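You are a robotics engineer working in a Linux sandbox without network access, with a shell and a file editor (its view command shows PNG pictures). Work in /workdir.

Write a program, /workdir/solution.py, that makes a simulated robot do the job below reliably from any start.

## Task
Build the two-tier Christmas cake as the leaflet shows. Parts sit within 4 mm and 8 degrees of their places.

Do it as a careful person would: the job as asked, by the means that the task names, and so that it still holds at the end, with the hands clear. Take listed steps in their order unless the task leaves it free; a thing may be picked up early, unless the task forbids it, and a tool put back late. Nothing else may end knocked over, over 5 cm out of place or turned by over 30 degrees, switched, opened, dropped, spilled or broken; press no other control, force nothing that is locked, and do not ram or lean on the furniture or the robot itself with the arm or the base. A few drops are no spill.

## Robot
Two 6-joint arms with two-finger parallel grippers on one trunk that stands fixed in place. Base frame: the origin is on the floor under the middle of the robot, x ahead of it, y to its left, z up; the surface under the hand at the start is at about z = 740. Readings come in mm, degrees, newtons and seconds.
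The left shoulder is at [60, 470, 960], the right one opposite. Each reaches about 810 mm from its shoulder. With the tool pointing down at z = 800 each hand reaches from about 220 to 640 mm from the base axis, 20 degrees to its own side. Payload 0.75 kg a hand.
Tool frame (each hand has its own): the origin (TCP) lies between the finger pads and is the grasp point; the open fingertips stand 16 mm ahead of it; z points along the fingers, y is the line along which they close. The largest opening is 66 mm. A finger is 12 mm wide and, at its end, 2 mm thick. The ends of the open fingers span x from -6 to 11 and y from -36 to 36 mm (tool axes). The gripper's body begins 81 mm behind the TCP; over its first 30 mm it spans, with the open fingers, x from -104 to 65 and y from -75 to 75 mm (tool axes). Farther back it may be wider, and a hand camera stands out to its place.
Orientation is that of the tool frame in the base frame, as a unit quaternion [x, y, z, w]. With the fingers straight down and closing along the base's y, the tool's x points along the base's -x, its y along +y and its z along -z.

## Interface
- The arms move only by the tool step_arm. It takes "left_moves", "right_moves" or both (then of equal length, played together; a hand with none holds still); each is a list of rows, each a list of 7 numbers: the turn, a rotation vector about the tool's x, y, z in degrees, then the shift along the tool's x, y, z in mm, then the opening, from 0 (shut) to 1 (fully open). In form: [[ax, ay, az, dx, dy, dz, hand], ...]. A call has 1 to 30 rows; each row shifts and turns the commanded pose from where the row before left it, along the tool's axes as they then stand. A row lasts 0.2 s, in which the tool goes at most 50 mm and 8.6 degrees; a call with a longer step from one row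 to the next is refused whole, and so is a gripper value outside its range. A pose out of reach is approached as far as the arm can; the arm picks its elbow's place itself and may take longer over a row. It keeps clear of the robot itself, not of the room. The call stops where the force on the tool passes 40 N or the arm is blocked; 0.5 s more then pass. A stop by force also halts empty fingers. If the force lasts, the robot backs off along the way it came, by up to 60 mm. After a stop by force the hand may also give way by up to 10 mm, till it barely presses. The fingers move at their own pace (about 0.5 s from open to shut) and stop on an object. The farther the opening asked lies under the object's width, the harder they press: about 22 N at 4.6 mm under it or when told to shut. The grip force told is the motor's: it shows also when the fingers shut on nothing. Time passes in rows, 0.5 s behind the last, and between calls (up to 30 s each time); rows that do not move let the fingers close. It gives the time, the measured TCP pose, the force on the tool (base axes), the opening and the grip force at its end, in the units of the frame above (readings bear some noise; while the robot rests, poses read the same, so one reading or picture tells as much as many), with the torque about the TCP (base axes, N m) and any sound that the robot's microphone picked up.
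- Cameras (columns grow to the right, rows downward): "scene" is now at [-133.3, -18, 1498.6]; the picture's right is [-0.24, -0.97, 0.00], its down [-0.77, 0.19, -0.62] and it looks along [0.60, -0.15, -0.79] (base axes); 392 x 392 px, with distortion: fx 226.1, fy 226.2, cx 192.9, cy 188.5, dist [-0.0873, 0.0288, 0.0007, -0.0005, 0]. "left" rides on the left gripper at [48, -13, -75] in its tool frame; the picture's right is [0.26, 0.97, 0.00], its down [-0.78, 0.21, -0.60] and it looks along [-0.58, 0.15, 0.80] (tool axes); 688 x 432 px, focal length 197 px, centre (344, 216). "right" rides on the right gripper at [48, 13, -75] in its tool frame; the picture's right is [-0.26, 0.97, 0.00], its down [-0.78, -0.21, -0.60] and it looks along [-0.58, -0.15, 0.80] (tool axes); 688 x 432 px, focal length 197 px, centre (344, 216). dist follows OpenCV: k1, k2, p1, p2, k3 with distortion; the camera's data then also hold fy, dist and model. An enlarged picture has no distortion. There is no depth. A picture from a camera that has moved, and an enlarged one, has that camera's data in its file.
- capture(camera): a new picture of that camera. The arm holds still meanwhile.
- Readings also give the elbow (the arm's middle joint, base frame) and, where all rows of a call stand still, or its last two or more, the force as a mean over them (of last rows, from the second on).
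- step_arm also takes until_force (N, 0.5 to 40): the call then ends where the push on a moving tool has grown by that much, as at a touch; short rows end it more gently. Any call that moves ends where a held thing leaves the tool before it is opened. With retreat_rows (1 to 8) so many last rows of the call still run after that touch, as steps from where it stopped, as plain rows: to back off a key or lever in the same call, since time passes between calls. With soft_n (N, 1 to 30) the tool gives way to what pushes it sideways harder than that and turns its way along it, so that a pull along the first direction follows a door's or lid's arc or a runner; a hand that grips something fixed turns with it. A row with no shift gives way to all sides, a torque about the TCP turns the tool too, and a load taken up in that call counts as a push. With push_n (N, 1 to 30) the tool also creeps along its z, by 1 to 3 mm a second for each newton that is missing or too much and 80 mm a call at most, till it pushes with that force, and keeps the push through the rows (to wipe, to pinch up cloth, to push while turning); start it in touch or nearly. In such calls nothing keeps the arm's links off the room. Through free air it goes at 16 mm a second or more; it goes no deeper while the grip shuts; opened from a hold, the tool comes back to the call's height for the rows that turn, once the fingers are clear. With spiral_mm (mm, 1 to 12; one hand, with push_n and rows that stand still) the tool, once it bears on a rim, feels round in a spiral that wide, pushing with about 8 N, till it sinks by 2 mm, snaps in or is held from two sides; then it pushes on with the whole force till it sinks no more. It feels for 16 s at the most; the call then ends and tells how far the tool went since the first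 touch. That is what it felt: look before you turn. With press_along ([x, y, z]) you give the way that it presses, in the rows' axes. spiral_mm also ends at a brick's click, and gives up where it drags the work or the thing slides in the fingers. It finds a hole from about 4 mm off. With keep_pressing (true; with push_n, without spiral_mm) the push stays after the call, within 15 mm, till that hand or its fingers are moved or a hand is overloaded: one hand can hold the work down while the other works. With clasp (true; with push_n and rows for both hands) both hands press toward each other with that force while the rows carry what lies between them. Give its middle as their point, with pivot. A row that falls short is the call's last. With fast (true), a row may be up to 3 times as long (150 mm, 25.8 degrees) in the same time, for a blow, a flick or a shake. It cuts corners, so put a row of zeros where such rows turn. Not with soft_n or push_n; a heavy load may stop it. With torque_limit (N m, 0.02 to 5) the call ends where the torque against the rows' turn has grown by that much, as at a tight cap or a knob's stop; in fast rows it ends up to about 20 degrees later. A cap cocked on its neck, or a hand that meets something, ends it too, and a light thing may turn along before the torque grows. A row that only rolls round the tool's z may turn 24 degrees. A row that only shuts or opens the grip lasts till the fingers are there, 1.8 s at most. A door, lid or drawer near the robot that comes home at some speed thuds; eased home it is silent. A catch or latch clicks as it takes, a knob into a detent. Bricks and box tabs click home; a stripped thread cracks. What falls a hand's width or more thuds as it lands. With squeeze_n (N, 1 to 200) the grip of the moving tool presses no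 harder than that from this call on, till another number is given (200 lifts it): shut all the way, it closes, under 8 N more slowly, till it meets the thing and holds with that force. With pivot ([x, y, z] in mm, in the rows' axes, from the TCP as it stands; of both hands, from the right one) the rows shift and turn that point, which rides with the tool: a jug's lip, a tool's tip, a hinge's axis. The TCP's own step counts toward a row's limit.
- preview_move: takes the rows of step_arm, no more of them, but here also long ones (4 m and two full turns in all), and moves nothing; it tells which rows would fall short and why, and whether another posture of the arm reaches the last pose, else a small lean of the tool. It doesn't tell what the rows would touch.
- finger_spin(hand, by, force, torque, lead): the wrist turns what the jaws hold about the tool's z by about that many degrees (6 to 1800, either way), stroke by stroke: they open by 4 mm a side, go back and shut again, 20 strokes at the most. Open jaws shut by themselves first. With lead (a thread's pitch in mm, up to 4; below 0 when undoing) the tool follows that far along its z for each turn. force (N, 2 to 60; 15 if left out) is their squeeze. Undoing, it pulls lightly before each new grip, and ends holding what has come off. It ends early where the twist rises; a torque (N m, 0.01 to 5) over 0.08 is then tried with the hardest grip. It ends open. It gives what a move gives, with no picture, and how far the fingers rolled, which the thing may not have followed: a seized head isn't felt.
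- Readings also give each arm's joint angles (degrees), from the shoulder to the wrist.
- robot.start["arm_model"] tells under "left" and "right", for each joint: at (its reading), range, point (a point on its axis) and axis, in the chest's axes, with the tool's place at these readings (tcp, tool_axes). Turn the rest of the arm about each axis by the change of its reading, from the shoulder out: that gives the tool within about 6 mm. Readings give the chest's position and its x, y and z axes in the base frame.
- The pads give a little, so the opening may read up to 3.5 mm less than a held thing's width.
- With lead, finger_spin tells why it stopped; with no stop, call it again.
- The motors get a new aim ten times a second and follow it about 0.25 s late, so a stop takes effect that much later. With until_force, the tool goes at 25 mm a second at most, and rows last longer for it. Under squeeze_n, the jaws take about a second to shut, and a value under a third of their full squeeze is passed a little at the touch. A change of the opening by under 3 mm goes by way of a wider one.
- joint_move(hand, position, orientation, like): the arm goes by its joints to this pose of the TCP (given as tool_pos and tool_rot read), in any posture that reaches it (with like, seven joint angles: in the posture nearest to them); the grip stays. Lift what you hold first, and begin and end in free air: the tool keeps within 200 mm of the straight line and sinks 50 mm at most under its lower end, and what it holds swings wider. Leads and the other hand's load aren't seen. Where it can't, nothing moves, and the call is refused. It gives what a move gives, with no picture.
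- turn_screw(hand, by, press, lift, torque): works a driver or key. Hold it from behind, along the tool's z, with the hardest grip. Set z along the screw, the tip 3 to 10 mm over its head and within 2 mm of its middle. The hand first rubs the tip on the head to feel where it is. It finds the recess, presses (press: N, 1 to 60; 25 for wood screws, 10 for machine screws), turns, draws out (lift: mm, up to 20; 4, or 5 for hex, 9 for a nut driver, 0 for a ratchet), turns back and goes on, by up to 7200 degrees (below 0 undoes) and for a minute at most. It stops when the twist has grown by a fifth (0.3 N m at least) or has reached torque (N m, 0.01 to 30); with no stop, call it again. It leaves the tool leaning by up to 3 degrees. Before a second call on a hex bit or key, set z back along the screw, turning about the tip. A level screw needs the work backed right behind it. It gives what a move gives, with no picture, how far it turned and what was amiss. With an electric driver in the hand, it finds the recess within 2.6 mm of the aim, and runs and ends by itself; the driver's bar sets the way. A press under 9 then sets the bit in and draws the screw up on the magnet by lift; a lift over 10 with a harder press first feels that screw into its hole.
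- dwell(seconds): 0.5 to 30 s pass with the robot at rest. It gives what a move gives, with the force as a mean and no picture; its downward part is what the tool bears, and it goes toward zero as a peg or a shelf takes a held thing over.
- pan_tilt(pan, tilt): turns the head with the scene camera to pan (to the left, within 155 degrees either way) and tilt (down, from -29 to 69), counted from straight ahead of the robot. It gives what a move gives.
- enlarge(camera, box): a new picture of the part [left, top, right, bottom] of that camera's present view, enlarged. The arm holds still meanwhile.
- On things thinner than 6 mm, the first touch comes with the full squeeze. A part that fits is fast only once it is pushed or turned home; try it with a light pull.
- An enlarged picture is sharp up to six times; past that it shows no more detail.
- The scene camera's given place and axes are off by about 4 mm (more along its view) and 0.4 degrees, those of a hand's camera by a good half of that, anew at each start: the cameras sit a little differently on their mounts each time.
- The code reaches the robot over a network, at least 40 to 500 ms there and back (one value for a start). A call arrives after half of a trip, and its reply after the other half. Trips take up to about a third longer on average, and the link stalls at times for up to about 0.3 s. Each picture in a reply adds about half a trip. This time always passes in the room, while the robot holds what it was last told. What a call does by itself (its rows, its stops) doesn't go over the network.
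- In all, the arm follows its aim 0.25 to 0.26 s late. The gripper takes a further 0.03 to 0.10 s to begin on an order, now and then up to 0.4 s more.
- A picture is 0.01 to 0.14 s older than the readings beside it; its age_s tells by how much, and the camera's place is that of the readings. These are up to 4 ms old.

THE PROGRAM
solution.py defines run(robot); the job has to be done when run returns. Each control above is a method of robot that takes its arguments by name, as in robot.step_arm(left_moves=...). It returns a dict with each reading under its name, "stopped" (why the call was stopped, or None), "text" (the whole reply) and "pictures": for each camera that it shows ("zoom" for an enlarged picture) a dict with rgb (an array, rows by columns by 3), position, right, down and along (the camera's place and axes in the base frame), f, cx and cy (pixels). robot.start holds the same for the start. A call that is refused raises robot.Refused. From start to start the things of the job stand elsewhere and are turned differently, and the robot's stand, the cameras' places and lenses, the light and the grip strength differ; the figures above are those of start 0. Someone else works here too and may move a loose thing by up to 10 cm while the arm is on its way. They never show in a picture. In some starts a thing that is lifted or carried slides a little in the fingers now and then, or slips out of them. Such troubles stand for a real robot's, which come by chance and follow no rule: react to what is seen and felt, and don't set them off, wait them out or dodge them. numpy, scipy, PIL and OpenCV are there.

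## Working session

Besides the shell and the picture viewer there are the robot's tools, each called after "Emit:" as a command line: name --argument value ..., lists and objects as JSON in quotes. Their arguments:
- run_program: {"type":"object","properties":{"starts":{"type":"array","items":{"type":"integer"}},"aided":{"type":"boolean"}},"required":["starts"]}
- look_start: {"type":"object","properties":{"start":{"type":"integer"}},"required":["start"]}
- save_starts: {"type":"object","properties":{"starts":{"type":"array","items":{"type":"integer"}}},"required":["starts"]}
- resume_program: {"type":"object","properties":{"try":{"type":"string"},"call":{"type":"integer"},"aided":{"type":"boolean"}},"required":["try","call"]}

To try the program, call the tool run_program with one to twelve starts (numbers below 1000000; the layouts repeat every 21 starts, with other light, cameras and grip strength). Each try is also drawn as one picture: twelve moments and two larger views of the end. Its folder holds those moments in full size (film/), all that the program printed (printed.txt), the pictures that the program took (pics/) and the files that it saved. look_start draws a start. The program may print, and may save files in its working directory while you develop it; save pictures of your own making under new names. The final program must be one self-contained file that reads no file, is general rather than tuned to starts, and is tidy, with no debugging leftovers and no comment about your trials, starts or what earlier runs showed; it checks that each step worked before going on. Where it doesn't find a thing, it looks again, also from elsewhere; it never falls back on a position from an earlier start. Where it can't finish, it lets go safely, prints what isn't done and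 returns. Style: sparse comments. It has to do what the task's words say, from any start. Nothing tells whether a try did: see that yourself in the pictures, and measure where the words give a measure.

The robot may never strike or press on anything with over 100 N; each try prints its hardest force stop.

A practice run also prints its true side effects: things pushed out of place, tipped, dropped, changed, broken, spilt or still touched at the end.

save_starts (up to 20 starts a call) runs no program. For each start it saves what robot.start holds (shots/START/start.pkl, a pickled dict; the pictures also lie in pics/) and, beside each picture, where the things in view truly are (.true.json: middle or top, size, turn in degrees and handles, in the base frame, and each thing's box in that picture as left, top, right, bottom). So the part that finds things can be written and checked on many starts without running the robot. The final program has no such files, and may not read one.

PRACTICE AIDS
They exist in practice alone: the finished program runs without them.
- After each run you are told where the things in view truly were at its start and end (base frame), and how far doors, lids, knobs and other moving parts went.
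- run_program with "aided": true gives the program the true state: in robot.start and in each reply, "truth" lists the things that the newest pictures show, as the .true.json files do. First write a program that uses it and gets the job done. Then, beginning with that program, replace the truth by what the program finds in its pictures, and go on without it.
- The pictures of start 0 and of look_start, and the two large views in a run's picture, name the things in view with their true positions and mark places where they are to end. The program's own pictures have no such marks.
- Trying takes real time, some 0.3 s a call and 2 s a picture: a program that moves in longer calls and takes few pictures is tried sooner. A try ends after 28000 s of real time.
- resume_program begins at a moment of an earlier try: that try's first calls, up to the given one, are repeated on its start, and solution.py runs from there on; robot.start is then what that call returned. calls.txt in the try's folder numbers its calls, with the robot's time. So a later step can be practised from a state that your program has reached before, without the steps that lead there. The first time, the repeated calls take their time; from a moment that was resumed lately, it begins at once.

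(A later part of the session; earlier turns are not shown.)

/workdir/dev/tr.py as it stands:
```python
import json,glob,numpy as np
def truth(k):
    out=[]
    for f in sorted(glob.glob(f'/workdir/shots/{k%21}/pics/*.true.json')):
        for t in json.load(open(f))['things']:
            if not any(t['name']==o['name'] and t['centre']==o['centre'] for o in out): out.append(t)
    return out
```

```bash
cd /workdir; cat dev/log.py dev/main.py dev/devtools.py dev/fp.py
```

```text
LOG=dict(n=0,robot=None,clock=0,strips=[])
_print=print
def say(*a):
    with open('log.txt','a') as f: _print('[%4.0f]'%LOG['clock'],*a,file=f)
def print(*a):
    say(*a); _print('[%4.0f]'%LOG['clock'],*a)
_note=Rig.note
def note(self,reply):
    LOG['clock']=reply.get('clock',LOG['clock'])
    if reply.get('stopped'): say('STOPPED',reply['stopped'])
    odd=[k+': '+str(reply[k])[:80] for k in reply if any(w in k for w in ('sound','reach','heard','short'))and reply[k]]
    if odd: say('ODD',odd)
    return _note(self,reply)
Rig.note=note
_fit=fit_motion
def packed(v):
    o=object.__new__(View); o.__dict__.update(v.__dict__); o.rgb=cv2.imencode('.jpg',v.rgb,[1,93])[1]; o.open=cv2.imencode('.png',v.open)[1]; return o
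def fit_motion(bodies,views,doubt,pivot,axes=np.eye(3)):
    motion,met=_fit(bodies,views,doubt,pivot,axes)
    if LOG.get('on'):
        LOG['n']+=1; n=LOG['n']; shape,pose,_=bodies[0]; out=motion*pose
        if shape is LARGE_CAKE: say('   st %d'%n,[v.camera[0] for v in views],'d',(motion.at(pivot)-pivot).round(1),'yaw %.1f'%turn_of(motion.R)[2],'met',met)
        else: say('   fit %d %s%s'%(n,shape.name,' (held)' if axes[2,2]!=1 else ''),out.p.round(1),'d',(out.p-pose.p).round(1),'rot',turn_of(motion.R).round(1),'tilt %.1f'%angle_between(out.axis,UP),'met',met)
        for v in views:
            if not hasattr(v,'vid'):
                v.vid=LOG['v']=LOG.get('v',0)+1; dump('view_%04d.pkl'%v.vid,packed(v))
        w=LOG['world']
        dump('fit_%04d.pkl'%n,dict(shape=shape,pose=pose,out=out,doubt=doubt,axes=axes,pivot=pivot,met=met,views=[(v.vid,v.pose) for v in views],
             bodies=[(s,motion*p) for s,p,_ in bodies],parts=[(p.shape,p.pose) for p in w.parts if p.pose is not pose],boards=w.boards))
    return motion,met
def traced(cls,name,text,after=None):
    f=getattr(cls,name)
    def g(self,*a,**k):
        if text: say(name,text(self,*a,**k))
        r=f(self,*a,**k)
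        if after: say(' ',name,after(self,r,*a,**k))
        return r
    setattr(cls,name,g)
def hd(h):
    ax=h.grasp.pose.axis
    return '%s h%.0f lean%.0f az%.0f c%.1f at %s'%(h.arm.name,h.grasp.height,np.degrees(np.arctan2(-ax[0],-ax[2])),heading(h.tool.axis),h.cost,h.pose.p.round())
traced(Worker,'take',lambda s,p,h:p.shape.name+' tilt %.0f '%p.tilt+hd(h))
traced(Worker,'put',lambda s,h,seat=None:('SEAT ' if seat else 'rest ')+hd(h))
traced(Worker,'hand_over',lambda s,a,b:hd(a)+' -> '+hd(b))
traced(Worker,'stands',None,lambda s,r,p,v,seat:'%s %s off %s tilt %.1f'%(r,p.shape.name,(p.pose.p-seat.pose.p).round(1) if seat else '',p.tilt))
traced(Worker,'move_stack',None,lambda s,r,m:'%s yaw %.1f'%((m.at(s.world.stack[0].middle)-s.world.stack[0].middle).round(1),turn_of(m.R)[2])) if 0 else None
traced(Worker,'release',lambda s,a:a.name)
traced(Worker,'lay_down',lambda s,a:a.name)
traced(Job,'upset',lambda s,a:'',lambda s,r,a:len(r))
traced(Worker,'watch',None,lambda s,r,*a:len(r))
traced(Rig,'set_grip',None,lambda s,r,arm,w,**k:'%s %.0f -> %.1f'%(arm.name,w,arm.width))
traced(Rig,'glide',None,lambda s,r,arm,goal,*a,**k:'%s miss %s force %s q2 %.0f q4 %.0f'%(arm.name,(arm.pose.p-goal.p).round(1),arm.force,arm.q[2],arm.q[4]))
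_survey=Job.survey
def survey(self,*a):
    LOG['on']=False; LOG['world']=self.world; _survey(self,*a); LOG['on']=True
    say('survey',[(p.shape.name,p.middle.round().astype(int).tolist(),round(p.tilt)) for p in self.world.parts if not p.seat])
    dump('world_%d.pkl'%self.surveys,dict(world=self.world,arms=self.rig.arms))
Job.survey=survey
traced(Worker,'centre_tier',lambda s,*a:'',lambda s,r,*a:str([(p.pose.p-s.world.stack[0].pose.p)[:2].round(1) for p in s.world.stack[1:] if p.shape.marks]))
_route=Rig.route
def route(self,arm,a,b,margin=20.0):
    r=_route(self,arm,a,b,margin)
    if r and margin<20: say('  narrow route',arm.name,margin)
    return r
Rig.route=route
class Counted:
    def __init__(self,robot): self.r=robot; self.start=robot.start; self.Refused=robot.Refused
    def __getattr__(self,name):
        def f(**a):
            LOG['calls']=LOG.get('calls',0)+1
            return getattr(self.r,name)(**a)
        return f
def checkpoint(job):
    rig=job.rig; n=LOG['calls']; say('CHECKPOINT',n,'seated',len(job.world.stack)-1)
    dump('ck_%04d.pkl'%n,dict(parts=[(p.shape,p.pose,bool(p.seat)) for p in job.world.parts],boards=job.world.boards,clutter=None if job.world.clutter is None else np.minimum(job.world.clutter,100).astype(np.int8),
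        arms=[{k:v for k,v in a.__dict__.items() if k not in('load','grasp','last_run')} for a in rig.arms],head=packed(rig.head),fix=rig.head_fix,gains=rig.gains,calls=n))
_advance=Job.advance
def advance(self,seat):
    if LOG.get('resumed'):
        for p in self.world.parts:
            if p.seat is True and p.shape is seat.shape and size_of(p.pose.p-seat.pose.p)<8: p.seat,seat.part=seat,p; return
    if self.holder() is None: checkpoint(self)
    _advance(self,seat)
Job.advance=advance
def run(robot):
    if STATE:
        import base64,zlib
        open('state.pkl','wb').write(zlib.decompress(base64.b64decode(STATE[0]))); d=load('state.pkl')
        robot=Counted(robot); robot.start={**STATE[1],**robot.start}
        job=Job(robot); w=job.world; rig=job.rig
        for s,pose,seated in d['parts']: w.parts.append(Part(s,pose)); w.parts[-1].seat=seated or None
        w.boards=d['boards']; w.clutter=None if d['clutter'] is None else d['clutter'].astype(float)
        for a,x in zip(rig.arms,d['arms']): a.__dict__.update(x)
        rig.head=d['head']; rig.head.rgb=cv2.imdecode(rig.head.rgb,1); rig.head_fix=d['fix']; rig.gains=d['gains']
        LOG.update(calls=d['calls'],on=True,world=w,resumed=True); job.prepare=lambda:None; job.surveys=1
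    else: job=Job(Counted(robot))
    try: job.build()
    except Trouble as t: print('GAVE UP',t)
    job.stand_down(); job.report()
    print('seated',sum(bool(p.seat) for p in job.world.parts))
    say('end',[(p.shape.name,p.middle.round(1).tolist()) for p in job.world.stack])


import pickle, time
np.set_printoptions(precision=2, suppress=True, linewidth=170)
def dump(name, obj):
    def plain(o):
        if isinstance(o, Shape): return {'__shape__': [k for k, v in globals().items() if v is o and k.isupper()][0]}
        if type(o).__name__ in ('Pose','View','Arm','Part','Grasp','World','Seat'):
            return {'__cls__': type(o).__name__, **{k: plain(v) for k, v in o.__dict__.items() if k not in ('robot','soft','rig','bright','seat','misses')}}
        if isinstance(o, dict): return {k: plain(v) for k, v in o.items()}
        if isinstance(o, (list, tuple)): return [plain(v) for v in o]
        return o
    pickle.dump(plain(obj), open(name, 'wb'))
def load(name):
    def rich(o):
        if isinstance(o, dict) and '__shape__' in o: return globals()[o['__shape__']]
        if isinstance(o, dict) and '__cls__' in o:
            x = object.__new__(globals()[o['__cls__']]); x.__dict__.update({'gains':np.ones(3,np.float32)} if o['__cls__']=='View' else {}); x.__dict__.update({k: rich(v) for k, v in o.items() if k != '__cls__'}); return x
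        if isinstance(o, dict): return {k: rich(v) for k, v in o.items()}
        if isinstance(o, list): return [rich(v) for v in o]
        return o
    return rich(pickle.load(open(name, 'rb')))
def overlay(view, items, size=250, crop=True, text=''):
    """items: (shape, pose[, colour])"""
    P=[view.project(it[0].outline(it[1],view.pose.p)[0]) for it in items]
    h,w=view.rgb.shape[:2]
    if crop:
        a=np.concatenate(P); c=(a.min(0)+a.max(0))/2; r=np.ptp(a,axis=0).max()*0.65+6; s=size/(2*r); o=c-r; shape=(size,size)
    else: s=size/h; o=np.array([-.5,-.5]); shape=(int(w*s),size)
    im=cv2.warpAffine(view.rgb,np.array([[s,0,-o[0]*s],[0,s,-o[1]*s]]),shape,flags=cv2.INTER_CUBIC)
    for it,p in zip(items,P):
        for u in (p-o)*s:
            if np.abs(u).max()<5000: cv2.circle(im,(int(round(u[0])),int(round(u[1]))),1 if size>200 and crop else 0,it[2] if len(it)>2 else (255,0,255),-1)
    cv2.putText(im,text,(2,12),0,0.42,(0,255,255),1)
    return im
def sheet(ims, cols, name='/workdir/pics/a.png'):
    H=max(i.shape[0] for i in ims);W=max(i.shape[1] for i in ims)
    ims=[cv2.copyMakeBorder(i,0,H-i.shape[0],0,W-i.shape[1],0) for i in ims]
    while len(ims)%cols: ims.append(ims[0]*0)
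    cv2.imwrite(name,np.vstack([np.hstack(ims[i:i+cols]) for i in range(0,len(ims),cols)])[...,::-1])
from lib import *
import lib
from tr import truth
import sys
Q=[]
_q=World.quality
def quality(s,part,band,views,met):
    q=_q(s,part,band,views,met); Q.append((q,part,met,[v.camera[0] for v in views])); return q
World.quality=quality
def test(run,k):
    d=load(f'/workdir/runs/{run}_start{k}/cal.pkl'); views=d['views']; Q.clear()
    w=World(); t=time.time(); w.find_boards(views)
    for s in (LARGE_CAKE,PLATE,SMALL_CAKE): w.find_disc(s,views)
    for s in (DOWEL,CANDLE,FIR,PILLAR): w.find_parts(s,views,4)
    T=truth(k); off=w.of(LARGE_CAKE)[0].middle-T[0]['centre']; line=f'{run}/{k} B{len(w.boards)} D{sum(bool(p.shape.marks) for p in w.parts)} {time.time()-t:.0f}s'
    for s in (DOWEL,CANDLE,FIR,PILLAR):
        line+=' | '+s.name[0]
        for q,p,met,c in Q:
            if p.shape is s and p in w.parts:
                e=min(size_of(t['centre']+off-p.middle) for t in T if s.name in t['name'])
                line+=' %.2f'%q+('(e%.0f t%.0f %s %s %s)'%(e,p.tilt,p.middle.round(),''.join(c),met) if (e>6 and s is not CANDLE) or q<0.55 else '')
        rej=[(q,p) for q,p,_,_ in Q if p.shape is s and p not in w.parts and not any(p.overlaps(o) for o in w.parts)]
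        if rej: q,p=max(rej,key=lambda r:r[0]); line+=' rej%.2f'%q
    print(line,flush=True)
    w.find_clutter(views); dump(f'/workdir/dev/w{k%21}.pkl',dict(world=w,arms=d['arms']))
    return w,views
if __name__=='__main__':
    for k in sys.argv[2].split(','): w,views=test(sys.argv[1],int(k))
    sheet([overlay(v,[(p.shape,p.pose) for p in w.parts],size=330,crop=False) for v in views[8:]],3)
```

```bash
cd /workdir; sed -i 's/def survey(self,\*a):/def survey(self,*a,**k):/; s/_survey(self,\*a);/_survey(self,*a,**k);/' dev/log.py; sed -i 's/find_parts(s,views,4)/find_parts(s,views,4,.5)/' dev/fp.py; sed -i "s/'seat','misses')/'seat','misses','phantoms')/" dev/devtools.py; grep -n misses dev/sim.py dev/fake.py; cat src/f_rig.py
```

```text
dev/sim.py:9:        w.misses=[]


# ---------------------------------------------------------------- moving and looking

class Rig:
    def __init__(self, robot, world):
        self.robot, self.world = robot, world
        self.left, self.right = self.arms = Arm("left", robot.start), Arm("right", robot.start)
        self.head, self.head_fix, self.gains = None, STILL, {}

    def other(self, arm):
        return self.left if arm is self.right else self.right

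    def note(self, reply):
        for arm in self.arms:
            arm.read(reply)
        self.track_loads()
        return reply

    def track_loads(self):
        for arm in self.arms:
            if arm.load:
                arm.load.pose = arm.pose * arm.grasp.pose

    def call(self, control, **arguments):
        try:
            return self.note(getattr(self.robot, control)(**arguments))
        except self.robot.Refused as refusal:
            for arm in self.arms:
                arm.aim, arm.in_step, arm.last_run = arm.q, False, None
            raise Trouble(f"a move was refused: {refusal}")

    def play(self, paths, **options):
        """Sends each arm's command through its joint path, one row a point. Gives why it stopped, if it did."""
        count = max(len(path) for path in paths.values())
        for first in range(0, count, 30):
            index = np.arange(first, min(first + 30, count))
            moves = {arm.name + "_moves": arm.rows_through(np.asarray(path)[np.minimum(index, len(path) - 1)])
                     for arm, path in paths.items()}
            reply = self.call("step_arm", **moves, **options)
            why = reply["stopped"] or next((key for key in reply if "out of reach" in key), None)
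            if why:
                for arm in paths:
                    arm.aim, arm.in_step, arm.last_run = arm.q, False, None
                return why
        return None

    def jump(self, arm, q):
        """Goes by the joints, after which the command is known exactly."""
        pose = arm.forward(q)
        self.call("joint_move", hand=arm.name, position=pose.p.tolist(), like=np.insert(q, 2, 0).tolist(),
                  orientation=Rotation.from_matrix(pose.R).as_quat().tolist())
        arm.aim, arm.in_step, arm.last_run = q, True, None

    def resync(self, arm):
        if not arm.in_step:
            with contextlib.suppress(Trouble):
                self.jump(arm, arm.q + arm.edges(arm.q).mean(0))

    def follow(self, arm, path, **options):
        """Moves along a joint path, then slackens the aim so that the joints stay."""
        self.resync(arm)
        aims, slack = arm.aims_for(path)
        aims = [arm.aim, *aims, aims[-1], path[-1] + arm.edges(path[-1]).mean(0)]
        arm.last_run = path[-1], slack
        why = self.play({arm: [aim for a, b in zip(aims, aims[1:]) for aim in self.spaced(arm, a, b, 46, False, 8)]}, **options)
        if why:
            raise Trouble(f"the {arm.name} arm stopped: {why}")

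    @staticmethod
    def shares(rows, ease):
        steps = np.ones(int(rows) + 1)
        if ease and rows > 0.5:
            steps = np.concatenate([[0.3, 0.65], steps[1:], [0.65, 0.3]])
        return np.cumsum(steps) / steps.sum()

    def spaced(self, arm, a, b, speed, ease=True, swing=6.5):
        """Joint points from a to b, close enough for one row each."""
        count = int(np.abs(b - a).max() / 15) + 1
        probe = [arm.forward(a + (b - a) * t) for t in np.linspace(0, 1, count + 1)]
        rows = count * max(max(size_of(p.p - o.p) / speed, size_of(turn_of(p.R @ o.R.T)) / swing) for p, o in zip(probe, probe[1:]))
        return [a + (b - a) * t for t in self.shares(rows, ease)]

    def line(self, arm, a, goal, speed, ease=False):
        """Joint points that take the tool straight from the joints a to the goal, or None."""
        start = arm.true_pose(a)
        rows = max(size_of(goal.p - start.p) / speed, size_of(turn_of(goal.R @ start.R.T)) / 4)
        poses = [start.toward(goal, t) for t in self.shares(rows, ease)]
        path = arm.readings(np.array([pose.p for pose in poses]), np.array([pose.R for pose in poses]))
        give = np.array([0, 1.5, 3, 3, 3, 2]) * np.linspace(1, 0, len(path) + 1)[1:, None]
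        sound = np.all((path > JOINT_LOW - give) & (path < JOINT_HIGH + give)) and np.abs(np.diff([a, *path], axis=0)).max() < 40
        return list(path) if sound else None

    def glide(self, arm, goal, speed=7.0, **options):
        path = self.line(arm, arm.q, goal, speed)
        if path is None:
            raise Trouble(f"the {arm.name} arm cannot reach a place")
        self.follow(arm, path, **options)

    def settle(self, arm, goal, speed=7.0, within=1.0, tries=3):
        """Glides through free air and corrects the miss that the hand's camera tells."""
        for _ in range(tries):
            self.glide(arm, goal, speed)
            self.hand_view(arm)
            miss = size_of(arm.pose.p - goal.p)
            if miss > 6:
                arm.in_step, arm.last_run, arm.learnt = False, None, arm.learnt / 2
            arm.learn(0.5)
            if miss < within:
                break
        return miss

    def rise(self, arm, height, speed=7.0):
        """Straight up, as far as the arm reaches."""
        for height in np.arange(height, 4, -8):
            path = self.line(arm, arm.q, arm.pose.shifted(UP * height), speed)
            if path:
                return self.follow(arm, path)

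    def raised(self, arm, q, rise):
        """The same tool axes higher up, drawn in toward the shoulder as far as the reach asks."""
        pose = arm.true_pose(q)
        inward = unit((arm.shoulder - pose.p) * [1, 1, 0])
        for pull in np.arange(0, rise + 1, 15):
            high = arm.joints_for(pose.shifted(UP * rise + inward * pull))
            if high is not None and np.abs(high - q).max() < 100:
                return high
        return None

    def clearance(self, arm):
        """A function of joint angles that gives how far the arm and its load are from things and from the other arm."""
        other = self.other(arm)
        tree = cKDTree(other.body(other.q))

        def room(q):
            body = arm.body(q)
            return min(self.world.room(body, arm.load).min(), tree.query(body, distance_upper_bound=60)[0].min() * 0.6)

        return room

    def way_out(self, arm, q):
        """Joint angles with room all round that a short straight move from q leads to; q itself if it has room."""
        room, pose = self.clearance(arm), arm.true_pose(q)
        here = room(q)
        options = [(20 * ramp(here, 22, 0), q)]
        sideways = [(0, 0), *itertools.product((15, 35), range(0, 360, 45))]
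        for rise, (far, azimuth) in itertools.product((10, 25, 45, 70), sideways) if here < 17 else []:
            shift = about_z(azimuth) @ [far, 0, rise]
            path = arm.readings(pose.p + np.outer([0.15, 0.3, 0.5, 0.75, 1], shift), pose.R)
            if np.abs(path - q).max() < 45 and np.isfinite(strain(path[-1])):
                rooms = np.array([room(step) for step in path])
                cost = 20 * ramp(rooms[-1], 22, 0) + size_of(shift) * (0.02 + 0.3 * np.mean(ramp(rooms, 10, 0) ** 2))
                options.append((cost + strain(path[-1]) / 4 + 30 * (rooms.min() < min(here - 1.5, 8)), path[-1]))
        return min(options, key=lambda option: option[0])[1]

    def route(self, arm, start, goal, margin=20.0):
        """A joint path that keeps the arm and its load clear by the margin; the less that is, the slower."""
        room, level = self.clearance(arm), arm.load is not None and arm.load.shape.radius > 30
        ends = [(arm.true_pose(q).p, room(q) - 2) for q in (start, goal)]
        speed = margin * (0.9 if level else 1.3 if arm.load else 1.7)

        @functools.cache
        def leg(a, b):
            a, b = np.array(a), np.array(b)
            path = self.line(arm, a, arm.true_pose(b), speed, True) if level else self.spaced(arm, a, b, speed)
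            for q in path or []:
                tool = arm.true_pose(q).p
                if room(q) < min(margin, *(clear + 0.25 * size_of(tool - place) for place, clear in ends)):
                    return None
            return path

        rises = (0, 40, 80, 130, 200)
        first, last = ([q if not rise else self.raised(arm, q, rise) for rise in rises] for q in (start, goal))
        inner = arm.inverse(np.array([370, -250 * arm.side, 1080]), tool_axes(35 * arm.side, 15))
        for via in [[]] if level else [[], [inner], [self.parked(arm)]]:
            for i, j in sorted(itertools.product(range(len(rises)), repeat=2), key=sum):
                if first[i] is not None and last[j] is not None:
                    stops = [start] + [first[i]] * (i > 0) + via + [last[j]] * (j > 0) + [goal]
                    legs = [leg(tuple(a), tuple(b)) for a, b in zip(stops, stops[1:])]
                    if all(legs):
                        return sum(legs, [])
        return None

    def go(self, arm, goal):
        """Goes to a tool pose or to joint angles; slowly and straight where things are near."""
        q = arm.joints_for(goal) if isinstance(goal, Pose) else goal
        if q is None:
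            raise Trouble(f"the {arm.name} arm cannot reach a place")
        start, end = self.way_out(arm, arm.q), self.way_out(arm, q)
        path = next(filter(None, (self.route(arm, start, end, margin) for margin in (20, 13, 8))), None)
        if path is None:
            raise Trouble(f"no free way for the {arm.name} arm")
        leaving = self.line(arm, arm.q, arm.true_pose(start), 8) if start is not arm.q else None
        self.follow(arm, (leaving or []) + path)
        if np.abs(arm.q - end).max() > 12:
            self.jump(arm, end)
        if end is not q:
            self.hand_view(arm)
            self.glide(arm, arm.true_pose(q), 6)

    def parked(self, arm):
        return arm.inverse(np.array([290, -590 * arm.side, 1050]), tool_axes(0, 0))

    def park(self, arm):
        if np.abs(arm.q - self.parked(arm)).max() > 5:
            self.go(arm, self.parked(arm))

    def set_grip(self, arm, width, wait=0, **options):
        self.resync(arm)
        arm.grip = np.clip(width / OPENING, 0, 1)
        self.play({arm: [arm.aim] * (1 + wait)}, **options)

    def covered(self, view):
        for arm in self.arms:
            view.cover(arm.pieces(arm.q)[:3 if view.camera == arm.name else None])
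        if view.camera not in self.gains:
            rgb, seen = view.flat(MAP_CORNER + 100, (400, 1200), COUNTER)
            grey = np.median(rgb[grain(rgb, seen)[1] > 0], 0) + 1
            self.gains[view.camera] = np.nan_to_num((grey[1] / grey) ** 0.7, nan=1).astype(np.float32)
        view.gains = self.gains[view.camera]
        return view

    def hand_view(self, arm, points=None):
        """A picture from the hand, enlarged round the points. Its pose is the best reading of the joints."""
        if points is None:
            data = self.robot.capture(camera=arm.name)["pictures"][arm.name]
        else:
            whole = np.array([344, 216])
            local = (arm.pose * arm.eye).local(points)
            pixels = np.clip(local[:, :2] / np.maximum(local[:, 2:], 5) * 197, -whole, whole) + whole
            half = whole * np.clip((np.ptp(pixels, axis=0) / whole / 2).max(), 1 / 6, 0.99)
            middle = np.clip((pixels.min(0) + pixels.max(0)) / 2, half, 2 * whole - half)
            box = np.round([*(middle - half), *(middle + half)]).astype(int).tolist()
            data = self.robot.enlarge(camera=arm.name, box=box)["pictures"]["zoom"]
        view = View(data, arm.name)
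        tool = view.told * arm.mount.inv()
        q = arm.inverse(tool.p, tool.R)
        if np.abs(q - arm.q).max() < 4:
            arm.q = q
        view.q, view.pose = arm.q, arm.pose * arm.eye
        self.track_loads()
        return self.covered(view)

    def head_view(self, centre, span):
        """An enlarged head picture of about `span` mm round a place."""
        size = self.head.rgb.shape[0]
        half = int(np.clip(span / 2 * self.head.f / self.head.pose.local(centre)[2], size / 12 + 0.5, size / 2 - 1))
        u, v = np.clip(self.head.project(centre), half, size - half).astype(int).tolist()
        view = View(self.robot.enlarge(camera="scene", box=[u - half, v - half, u + half, v + half])["pictures"]["zoom"], "scene")
        view.pose = self.head_fix * view.told
        return self.covered(view)

    def views_of(self, points, arms, border=15):
        box = np.array(list(itertools.product(*zip(points.min(0) - border, points.max(0) + border))))
        return [self.hand_view(arm, box) for arm in arms] + [self.head_view(box.mean(0), np.ptp(box, axis=0).max())]

    def head_survey(self):
        return [self.head_view([x, y, COUNTER], 400) for x in (610, 370) for y in (330, -540, 40, -250)]

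    def overhead_survey(self, shift=0):
        """Looks down on the counter, strip by strip: each is given by its middle and the tool's azimuth and lean."""
        right = [(600, -480, 0, 12), (500, -520, 90, 2), (430, -410, 90, 2), (500, -300, 90, 2), (430, -190, 90, 2),
                 (440, -80, 90, 2), (640, -50, 35, 16)]
        left = [(640, 40, -35, 16), (430, -10, -90, 2), (500, 95, -90, 2), (410, 170, -90, 2), (520, 230, -90, 2),
                (440, 330, -90, 2), (600, 280, -10, 14)]
        views = []
        for stations in zip(left, right):
            paths, strips = {}, {}
            for arm, (x, y, azimuth, lean) in zip(self.arms, stations):
                strip = Pose([x, y, COUNTER], about_z(azimuth))
                q = arm.inverse(strip.at([-80 - 5 * lean - shift, shift * arm.side, 300]), tool_axes(azimuth, lean))
                paths[arm], strips[arm] = self.spaced(arm, arm.aim, q, 40) + [q, q], strip
            self.play(paths)
            views += [self.hand_view(arm, strip.at(list(itertools.product((-110, 110), (-250, 250), [0]))))
                      for arm, strip in strips.items()]
        self.play({arm: self.spaced(arm, arm.aim, self.parked(arm), 40) for arm in self.arms})
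        return views

    def calibrate(self):
        """Fits the arms' and cameras' errors on the counter's grain. Gives the head's views of the counter."""
        for arm in self.arms:
            self.jump(arm, self.parked(arm))
        self.call("pan_tilt", pan=-7, tilt=50)
        self.head = self.covered(View(self.robot.capture(camera="scene")["pictures"]["scene"], "scene"))
        views = self.head_survey()
        chart, sightings = grain(*mosaic(views))[0], []
        stations = [(350, 430, 950, 0, 0, 0), (500, 330, 960, 10, 35, 20), (480, 270, 950, 50, 45, -70),
                    (330, 180, 930, 60, 10, -60), (330, 200, 960, 40, 40, -150), (480, 420, 960, -25, 40, -120),
                    (420, 200, 980, 10, 20, 80), (380, 330, 940, 90, 35, 60)]
        for x, y, z, azimuth, lean, roll in stations:
            paths = {}
            for arm in self.arms:
                q = arm.inverse(np.array([x, -y * arm.side, z]), tool_axes(azimuth * arm.side, lean) @ about_z(roll * arm.side))
                paths[arm] = self.spaced(arm, arm.aim, q, 40) + [q]
            self.play(paths)
            for arm in self.arms:
                view = self.hand_view(arm)
                pairs = locate(chart, view)
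                if pairs is not None:
                    sightings.append((arm, view, *pairs))
        self.play({arm: self.spaced(arm, arm.aim, self.parked(arm), 40) for arm in self.arms})
        if any(sum(seen[0] is arm for seen in sightings) < 3 for arm in self.arms):
            raise Trouble("the cameras could not be matched on the counter")
        self.head_fix, misfit = fit_errors(self.arms, self.head.told.p, sightings)
        for view in views + [self.head]:
            view.pose = self.head_fix * view.told
        print(f"calibrated on {len(sightings)} pictures, misfit {misfit:.2f} px")
        return views
```

```bash
cd /workdir; cat src/h_work.py src/y_job.py src/z_main.py
```

```text
# ---------------------------------------------------------------- handling parts

class Lost(Trouble):
    """A thing is not where it was thought to be."""


def doubt_of(part):
    """How far a resting part may be off in each of its shifts and turns."""
    if part.tilt > 8:
        return [2, 2, 0.8, 1.5, 1.5, 2]
    sway = {CANDLE: 2.5, DOWEL: 0.7}.get(part.shape, 0.1)
    return [2, 2, 0.6 if part.seat else 0.2, sway, sway, 2 if part.shape.marks else 0.05]


class Worker:
    def __init__(self, rig):
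        self.rig, self.world = rig, rig.world

    def refit(self, part, views, doubt, least=0.42):
        """Measures a resting part anew. Tells whether it was seen."""
        pose, met = fit_pose(part.shape, part.pose, views, doubt, self.world.hides(part))
        if agreement(met) >= least:
            part.pose = pose
        return agreement(met) >= least

    def check(self, part, views):
        """Measures a part about to be taken. It is forgotten if the views, the hand's above all, speak against it."""
        pose, met = fit_pose(part.shape, part.pose, views, doubt_of(part), self.world.hides(part))
        if met[0] < 0.33 or np.isnan(met[0]) and met[1] < 0.25:
            self.world.parts.remove(part)
            self.world.phantoms.append(part)
            raise Lost(f"a {part.shape.name} is not where it was")
        if agreement(met) > 0.36:
            part.pose = pose

    def fit_stack(self, views, doubt, pivot, parts=None):
        bodies = [(part.shape, part.pose, self.world.hides(part)) for part in parts or self.world.stack if part.shape is not PILLAR]
        motion, met = fit_motion(bodies, views, doubt, pivot)
        return agreement(met), motion

    def move_stack(self, motion, parts=None):
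        for part in parts or self.world.stack:
            part.pose = motion * part.pose

    def check_stack(self, views, target):
        """Follows the large cake, with what is on it, if it has shifted. Then aligns the views on it."""
        middle = self.world.stack[0].middle
        still, _ = self.fit_stack(views, [0.3, 0.3, 0.1, 0.05, 0.05, 0.2], middle)
        quality, motion = self.fit_stack(views, [2.5, 2.5, 0.2, 0.05, 0.05, 2], middle)
        if max(still, quality) < 0.4:
            quality, motion = self.fit_stack(views, [8, 8, 0.2, 0.05, 0.05, 5], middle)
        if max(still, quality) < 0.4:
            raise Lost("the large cake is not where it was")
        if quality > still + 0.06:
            self.move_stack(motion)
        for view in views:
            doubt = np.repeat([1.5, 0.3], 3) * (0.35 if view.camera == "scene" else 1)
            quality, motion = self.fit_stack([view], doubt, target)
            if quality > 0.45:
                view.pose = motion.inv() * view.pose

    def find_stack(self, views):
        """Searches round the large cake's last place, first for its rim and then for its turn."""
        cake = self.world.stack[0]
        views = best_views(views, cake.top)

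        def tried(motion, doubt):
            self.move_stack(motion)
            quality, refined = self.fit_stack(views, doubt, cake.middle)
            self.move_stack(motion.inv())
            return quality, refined * motion

        fits = [tried(STILL, doubt_of(cake))]
        if fits[0][0] < 0.55:
            shifts = itertools.product(range(-100, 101, 25), range(-100, 101, 25), [0])
            fits += [tried(Pose(shift), [10, 10, 0.2, 0.05, 0.05, 2]) for shift in shifts]
            _, best = max(fits, key=lambda fit: fit[0])
            fits += [tried(best.turned(about_z(yaw), best.at(cake.middle)), doubt_of(cake)) for yaw in range(-42, 45, 6)]
        quality, motion = max(fits, key=lambda fit: fit[0])
        if quality > 0.45:
            self.move_stack(motion)

    def check_load(self, arm, views, least=0.35):
        """Measures how the part sits in the fingers. Gives how well it was seen."""
        part, tool, fits = arm.load, arm.pose, []
        if arm.width < 3:
            raise Lost(f"the {part.shape.name} is not in the fingers")
        for doubt in ([2.5, 1.2, 2.5, 2, 4, 2], [7, 2, 7, 4, 18, 4]):
            pose, met = fit_pose(part.shape, part.pose, views, doubt, self.world.hides(part), tool.at(arm.grasp.point), tool.R)
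            fits.append((agreement(met) - 0.1 * len(fits), pose))
            if agreement(met) > (0.5 if part.shape.colour == "white" else 0.62):
                break
        quality, pose = max(fits, key=lambda fit: fit[0])
        if quality > least:
            part.pose, arm.grasp = pose, arm.grasp.at(tool.inv() * pose)
        return quality

    def grip(self, part, hold, look):
        """Brings the fingers round the part, which `look` measures anew on the way, and shuts them."""
        rig, arm, grasp = self.rig, hold.arm, hold.grasp
        offset, planned = part.pose.inv() * hold.tool, part.middle
        rig.set_grip(arm, grasp.wide)
        rig.go(arm, hold.tool * Pose(grasp.way[0]))
        look()
        if size_of(part.middle - planned) > 7:
            raise Trouble(f"the {part.shape.name} has moved")
        if size_of(arm.pose.p - (part.pose * offset).at(grasp.way[0])) > 2.5:
            rig.settle(arm, part.pose * offset * Pose(grasp.way[0]), within=2, tries=2)
        trail = [arm.pose]
        try:
            for way in grasp.way[1:]:
                rig.settle(arm, part.pose * offset * Pose(way), within=2, tries=2)
                trail.append(arm.pose)
                look()
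            for _ in range(1 if part.shape is SMALL_CAKE else 3):
                rig.settle(arm, part.pose * offset, tries=1)
                look()
                if size_of(arm.pose.p - (part.pose * offset).p) < 1.6:
                    break
            rig.set_grip(arm, 0, wait=2 if grasp.squeeze > 20 else 9, squeeze_n=grasp.squeeze)
            if not -7 < arm.width - grasp.width < 7:
                raise Lost(f"the fingers missed the {part.shape.name}")
        except Trouble:
            rig.set_grip(arm, grasp.wide, wait=1)
            for pose in reversed(trail):
                rig.follow(arm, rig.spaced(arm, arm.q, arm.readings(pose.p, pose.R), 7))
            raise

    def lift(self, arm):
        """Up until the load is free of whatever it stood in."""
        skin = arm.load.skin
        height = next((h for h in range(15, 110, 5) if self.world.room(skin + UP * h, arm.load, clutter=False).min() > 1), 15)
        self.rig.rise(arm, height + 13, 6)

    def take(self, part, hold):
        rig, arm = self.rig, hold.arm
        rig.park(rig.other(arm))
        self.world.misses.append(hold.tool)
        self.grip(part, hold, lambda: self.check(part, rig.views_of(part.skin, [arm])))
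        arm.load, arm.grasp = part, hold.grasp
        rig.track_loads()
        self.lift(arm)
        self.check_load(arm, rig.views_of(part.skin, [arm]))
        self.world.misses.pop()

    def hand_over(self, give, take):
        rig, giver, taker, part = self.rig, give.arm, take.arm, give.arm.load
        planned = giver.grasp
        rig.park(taker)
        rig.go(giver, give.tool)
        self.check_load(giver, rig.views_of(part.skin, [giver]))
        if self.slipped(giver, planned):
            return
        take = take._replace(tool=part.pose * give.pose.inv() * take.tool)
        self.grip(part, take, lambda: self.check_load(giver, rig.views_of(part.skin, rig.arms)))
        giver.load, taker.load, taker.grasp = None, part, take.grasp
        rig.set_grip(giver, giver.grasp.wide, wait=1)
        rig.glide(giver, giver.pose * Pose(giver.grasp.way[0] * 1.3))
        self.check_load(taker, rig.views_of(part.skin, rig.arms))

    @staticmethod
    def slipped(arm, planned):
        now = arm.grasp
        return abs(now.height - planned.height) > 6 or angle_between(now.pose.axis, planned.pose.axis) > 9

    def watch(self, arm, tools, target):
        """Brings a free hand's camera to bear on the target. Gives that arm, in a list, if it can."""
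        for q in viewpoints(self.rig, arm, tools, target)[:4]:
            path = self.rig.route(arm, arm.q, q)
            if path:
                arm.grip = 1.0
                self.rig.follow(arm, path)
                return [arm]
        return []

    def inspect(self, points, arms):
        """Views of these points on the cake, and of the tier below them, aligned on the cake."""
        floor = self.world.ground(points.mean(0, keepdims=True)[:, :2])[0] - 8
        skin = np.concatenate([points] + [part.skin for part in self.world.stack if part.shape.marks])
        views = self.rig.views_of(skin[skin[:, 2] > floor], arms, 6)
        self.check_stack(views, np.append(points.mean(0)[:2], floor + 20))
        return views

    def inspect_anew(self, points):
        for arm in self.rig.arms:
            self.rig.park(arm)
        return self.inspect(points, sum((self.watch(arm, [], points.mean(0)) for arm in self.rig.arms[::-1]), []))

    def put(self, hold, seat=None):
        """Lowers the load onto its seat, or onto a free place, and leaves it there."""
        rig, arm, part, planned = self.rig, hold.arm, hold.arm.load, hold.arm.grasp
        entry, drop, aside = seat.entry if seat else 0, hold.pose.p[2] - seat.z if seat else 0, np.zeros(3)
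        leeway = 3 if not seat else 0.9 if part.shape is CANDLE else 1.3

        def place():
            return (seat.pose if seat else hold.pose).shifted(aside)

        def tool_at(height):
            R = turn_onto(part.pose.axis, place().axis) @ part.pose.R
            if part.shape.marks:
                R = about_z((heading(place().R[:, 0]) - heading(R[:, 0]) + 45) % 90 - 45) @ R
            return Pose(place().p + UP * height, R) * arm.grasp.pose.inv()

        def pictures():
            return self.inspect(part.skin, eyes) if seat else rig.views_of(part.skin, eyes)

        def look(hovering=True):
            views = pictures()
            if self.check_load(arm, views, 0.35 if hovering else 0.5) < (0.22 if part.shape is PILLAR else 0.35) and hovering:
                raise Trouble(f"the {part.shape.name} cannot be made out in the fingers")
            for host in seat.hosts if seat and hovering else []:
                if host.seat:
                    self.refit(host, views, np.array(doubt_of(host)) / 2, 0.55)
            return part.pose.p - place().p

        rig.park(rig.other(arm))
        self.world.misses.append(hold.tool)
        rig.go(arm, hold.tool.shifted(UP * (entry + HOVER + 5 - drop)))
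        eyes = [arm]
        if seat:
            eyes += self.watch(rig.other(arm), [hold.tool.shifted(UP * h) for h in (0, 60, 110)], place().p + UP * entry)
        off = look()
        for _ in range(3):
            for _ in range(5):
                if self.slipped(arm, planned):
                    return
                rig.settle(arm, tool_at(entry + HOVER / 2), 5, within=0.8 * leeway, tries=2)
                off = look()
                if size_of(off[:2]) < leeway and size_of(turn_of(tool_at(0).R @ arm.pose.R.T)) < 1.5:
                    break
            if not seat:
                break
            rig.glide(arm, tool_at(max(entry - 9, drop)), 3)
            off = look(hovering=False)
            if off[2] < max(entry - 4, drop + 2) and size_of(off[:2]) < 5 and not self.slipped(arm, planned):
                aside[:2] = off[:2] * ramp(size_of(off[:2]), 1, 3)
                break
            rig.rise(arm, entry + HOVER - off[2] + 2, 4)
            look()
        else:
            raise Trouble(f"the {part.shape.name} does not go on")
        depth = drop - 1.0
        for _ in range(4):
            rig.glide(arm, tool_at(depth), 4)
            off = look(hovering=False)
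            if off[2] < drop + 2:
                break
            depth -= min(1.5 * (off[2] - drop) + 1, 8)
        if seat and part.shape is CANDLE and all(other.seat or other is part for other in self.world.parts):
            self.centre_tier(arm, eyes[1:])
        self.release(arm)
        if not self.stands(part, pictures(), seat) and not (seat and self.stands(part, self.inspect_anew(part.skin), seat)):
            raise Lost(f"the {part.shape.name} did not stay where it was put")
        self.world.misses.pop()
        if seat:
            part.seat, seat.part = seat, part

    def centre_tier(self, arm, eyes):
        """The dowels have some play: draws the upper tier, by a part seated in it, over the large cake's middle."""
        cake, (plate,), (small,) = self.world.stack[0], self.world.of(PLATE), self.world.of(SMALL_CAKE)
        tier = [part for part in self.world.stack if part.pose.p[2] > CAKE_TOP + PILLAR.length / 2]
        for tries_left in range(4, -1, -1):
            views = self.rig.views_of(np.concatenate([cake.skin, small.skin]), eyes, 6)
            for parts in ([cake], tier):
                quality, motion = self.fit_stack(views, [2, 2, 0.3, 0.05, 0.05, 0.5], cake.middle, parts)
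                if quality < 0.55:
                    return
                self.move_stack(motion, parts)
            off = ((plate.pose.p + small.pose.p) / 2 - cake.pose.p) * [1, 1, 0]
            if size_of(off) < 1.5 or not tries_left:
                return
            self.rig.glide(arm, arm.pose.shifted(-unit(off) * min(size_of(off), 3)), 3)

    def release(self, arm):
        rig, part, grasp = self.rig, arm.load, arm.grasp
        rig.follow(arm, [arm.q])
        arm.load = None
        rig.set_grip(arm, grasp.loose, wait=1)
        if grasp.way_out[0].any():
            rig.glide(arm, arm.pose * Pose(grasp.way_out[0]), 4)
        rig.rise(arm, part.skin[:, 2].max() - arm.pose.at(FINGER)[:, 2].min() + 12)

    def lay_down(self, arm):
        """Leaves the load on a free place or, failing that, on whatever lies under it."""
        rig, world, part = self.rig, self.world, arm.load
        with contextlib.suppress(Trouble):
            self.lift(arm)
            hold = cheapest((holds(world, arm, part, pose, [arm.grasp], 30, source=arm.pose)[0]
                             for pose in rests(rig, part.shape)), Hold())
            if np.isfinite(hold.cost):
                self.put(hold)
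        if arm.load:
            body = arm.body(arm.q)
            gap = next(gap for gap in itertools.count(0, 2) if world.room(body - UP * gap, part).min() < 2)
            with contextlib.suppress(Trouble):
                rig.glide(arm, arm.pose.shifted(-UP * gap), 4)
            self.release(arm)

    def stands(self, part, views, seat):
        """Whether a part that was let go is seen where it should be."""
        faint = part.shape.colour == "white"
        if not self.refit(part, views, [2, 2, 0.7 if faint else 3, 3, 3, 2 if part.shape.marks else 0.05], 0.3 if faint else 0.4):
            return False
        if seat is None:
            return True
        off = part.pose.p - seat.pose.p
        return size_of(off[:2]) < 7 and abs(off[2]) < 3.8 and part.tilt < 7.5


# ---------------------------------------------------------------- the job

DOWEL_DEPTH, CANDLE_DEPTH = 60, 16.5
COUNTS = {PLATE: 1, SMALL_CAKE: 1, DOWEL: 4, CANDLE: 4, FIR: 4, PILLAR: 4}


class Job:
    def __init__(self, robot):
        self.world = World()
        self.rig = Rig(robot, self.world)
        self.worker = Worker(self.rig)
        self.surveys = 0

    def loose(self, shape):
        return [part for part in self.world.of(shape) if part.seat is None]

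    def holder(self):
        return next((arm for arm in self.rig.arms if arm.load), None)

    def survey(self, views=None, least=0.42):
        """Finds everything anew, each time from other places. A part must be seen at `least` so well."""
        world, rig = self.world, self.rig
        for arm in rig.arms:
            rig.park(arm)
            arm.grip = 1.0
        views = (views or rig.head_survey()) + rig.overhead_survey(25 * (self.surveys % 3))
        self.surveys += 1
        if len(world.boards) < 2:
            world.find_boards(views)
        if not world.parts:
            world.find_disc(LARGE_CAKE, views)
        if not world.parts:
            return
        self.worker.find_stack(views)
        world.parts = [part for part in world.parts if part in world.stack
                       or self.worker.refit(part, best_views(views, part.middle), doubt_of(part), 0.5)]
        for shape, count in COUNTS.items():
            missing = count - len(world.of(shape))
            if missing and shape.marks:
                world.find_disc(shape, views)
            elif missing:
                world.find_parts(shape, views, missing, least)
        world.find_clutter(views)

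    def prepare(self):
        self.survey(self.rig.calibrate(), 0.55)
        while len(self.world.parts) <= sum(COUNTS.values()) and self.surveys < 3:
            self.survey(least=0.5)
        if not self.world.parts:
            raise Trouble("the large cake was not found")

    def advance(self, seat):
        """Takes a part one leg farther on its way to the seat."""
        planner, arm = Planner(self.rig, seat), self.holder()
        if arm is None:
            parts, place = self.loose(seat.shape), Part(seat.shape, seat.pose)
            cost, part, hold = planner.pick([part for part in parts if part.overlaps(place)] or parts)
            if not np.isfinite(cost):
                raise Lost(f"no {seat.shape.name} can be reached")
            return self.worker.take(part, hold)
        way = planner.way_on(arm)
        if not np.isfinite(way.cost):
            raise Trouble(f"no way to bring the {seat.shape.name} to its place")
        if way.kind == "hand over":
            return self.worker.hand_over(way.hold, way.taker)
        return self.worker.put(way.hold, seat if way.kind == "seat" else None)

    def recover(self, trouble, seat, again):
        """Frees the load, if there still is one, and looks for what was lost. If it fails `again`, it is set down."""
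        rig, arm, lost = self.rig, self.holder(), isinstance(trouble, Lost)
        if arm:
            rig.set_grip(arm, 0, wait=9)
            self.worker.lift(arm)
            if arm.width < 3:
                self.world.parts.remove(arm.load)
                arm.load, lost = None, True
            elif again:
                self.worker.lay_down(arm)
                lost = True
            elif lost:
                rig.park(rig.other(arm))
                rig.go(arm, arm.pose.shifted(unit((arm.shoulder - arm.pose.p) * [1, 1, 0]) * 150 + UP * 30))
                self.worker.find_stack(rig.head_survey())
        if lost and self.holder() is None:
            self.survey()
            if len(self.world.of(seat.shape)) < COUNTS[seat.shape]:
                self.world.parts.append(Part(seat.shape, seat.pose))
                part = self.world.parts[-1]
                if self.worker.stands(part, self.worker.inspect_anew(part.skin), seat):
                    part.seat, seat.part = seat, part
                else:
                    self.world.parts.pop()

    def fill(self, seats):
        """Fills the seats, those far from the right shoulder first, and gives their parts."""
        for seat in sorted(seats, key=lambda seat: -size_of(seat.pose.p - self.rig.right.shoulder)):
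            troubles, loaded = 0, 0
            for _ in range(40):
                if seat.part or troubles > 8:
                    break
                try:
                    self.advance(seat)
                except Trouble as trouble:
                    print(f"trying again: {trouble}")
                    troubles, loaded = troubles + 1, loaded + 1 if self.holder() else 0
                    with contextlib.suppress(Trouble):
                        self.recover(trouble, seat, loaded > 2)
            if not seat.part:
                raise Trouble(f"a {seat.shape.name} could not be put in its place")
        return [seat.part for seat in seats]

    def upset(self, seats):
        """Looks the seats over and frees those whose parts no longer stand right."""
        points, doubtful = np.concatenate([seat.part.skin for seat in seats]), seats
        for _ in range(2):
            if doubtful:
                views = self.worker.inspect_anew(points)
                doubtful = [seat for seat in doubtful if not self.worker.stands(seat.part, views, seat)]
            points = doubtful[0].part.skin if doubtful else None
        for seat in doubtful:
            seat.part.seat = seat.part = None
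        return doubtful

    def build(self):
        self.prepare()
        cake = self.world.stack[0]
        tip = CAKE_TOP - DOWEL_DEPTH + DOWEL.length
        plate_top = CAKE_TOP + PILLAR.length + 4
        small_top = plate_top + SMALL_CAKE.length
        dowels = self.fill([Seat(DOWEL, [cake], hole.p, CAKE_TOP - DOWEL_DEPTH, DOWEL_DEPTH) for _, hole in LARGE_CAKE.marks])
        self.fill([Seat(PILLAR, [dowel], UP * DOWEL.length, CAKE_TOP, tip - CAKE_TOP) for dowel in dowels])
        plate, = self.fill([Seat(PLATE, dowels, UP * DOWEL.length, plate_top - 4, tip - plate_top + 4)])
        small, = self.fill([Seat(SMALL_CAKE, [plate], UP * PLATE.length, plate_top, PLATE.length - 4)])
        firs = [Seat(FIR, [dowel], UP * DOWEL.length, plate_top, tip - plate_top) for dowel in dowels]
        candles = [Seat(CANDLE, [small], hole.p, small_top - CANDLE_DEPTH, CANDLE_DEPTH) for _, hole in SMALL_CAKE.marks]
        for _ in range(3):
            self.fill(firs)
            self.fill(candles)
            if not self.upset(firs + candles):
                return
            self.survey()

    def stand_down(self):
        """Sets down what is held and takes the hands clear."""
        for arm in sorted(self.rig.arms, key=lambda arm: arm.load is None):
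            with contextlib.suppress(Trouble):
                if arm.load:
                    self.worker.lay_down(arm)
                self.rig.park(arm)

    def report(self):
        left = {shape.name: count - sum(part.seat is not None for part in self.world.of(shape)) for shape, count in COUNTS.items()}
        missing = ", ".join(f"{count} {name}" for name, count in left.items() if count)
        print(f"not in place: {missing}" if missing else "the cake is built")


def run(robot):
    job = Job(robot)
    try:
        job.build()
    except Trouble as trouble:
        print(f"stopping: {trouble}")
    job.stand_down()
    job.report()
```

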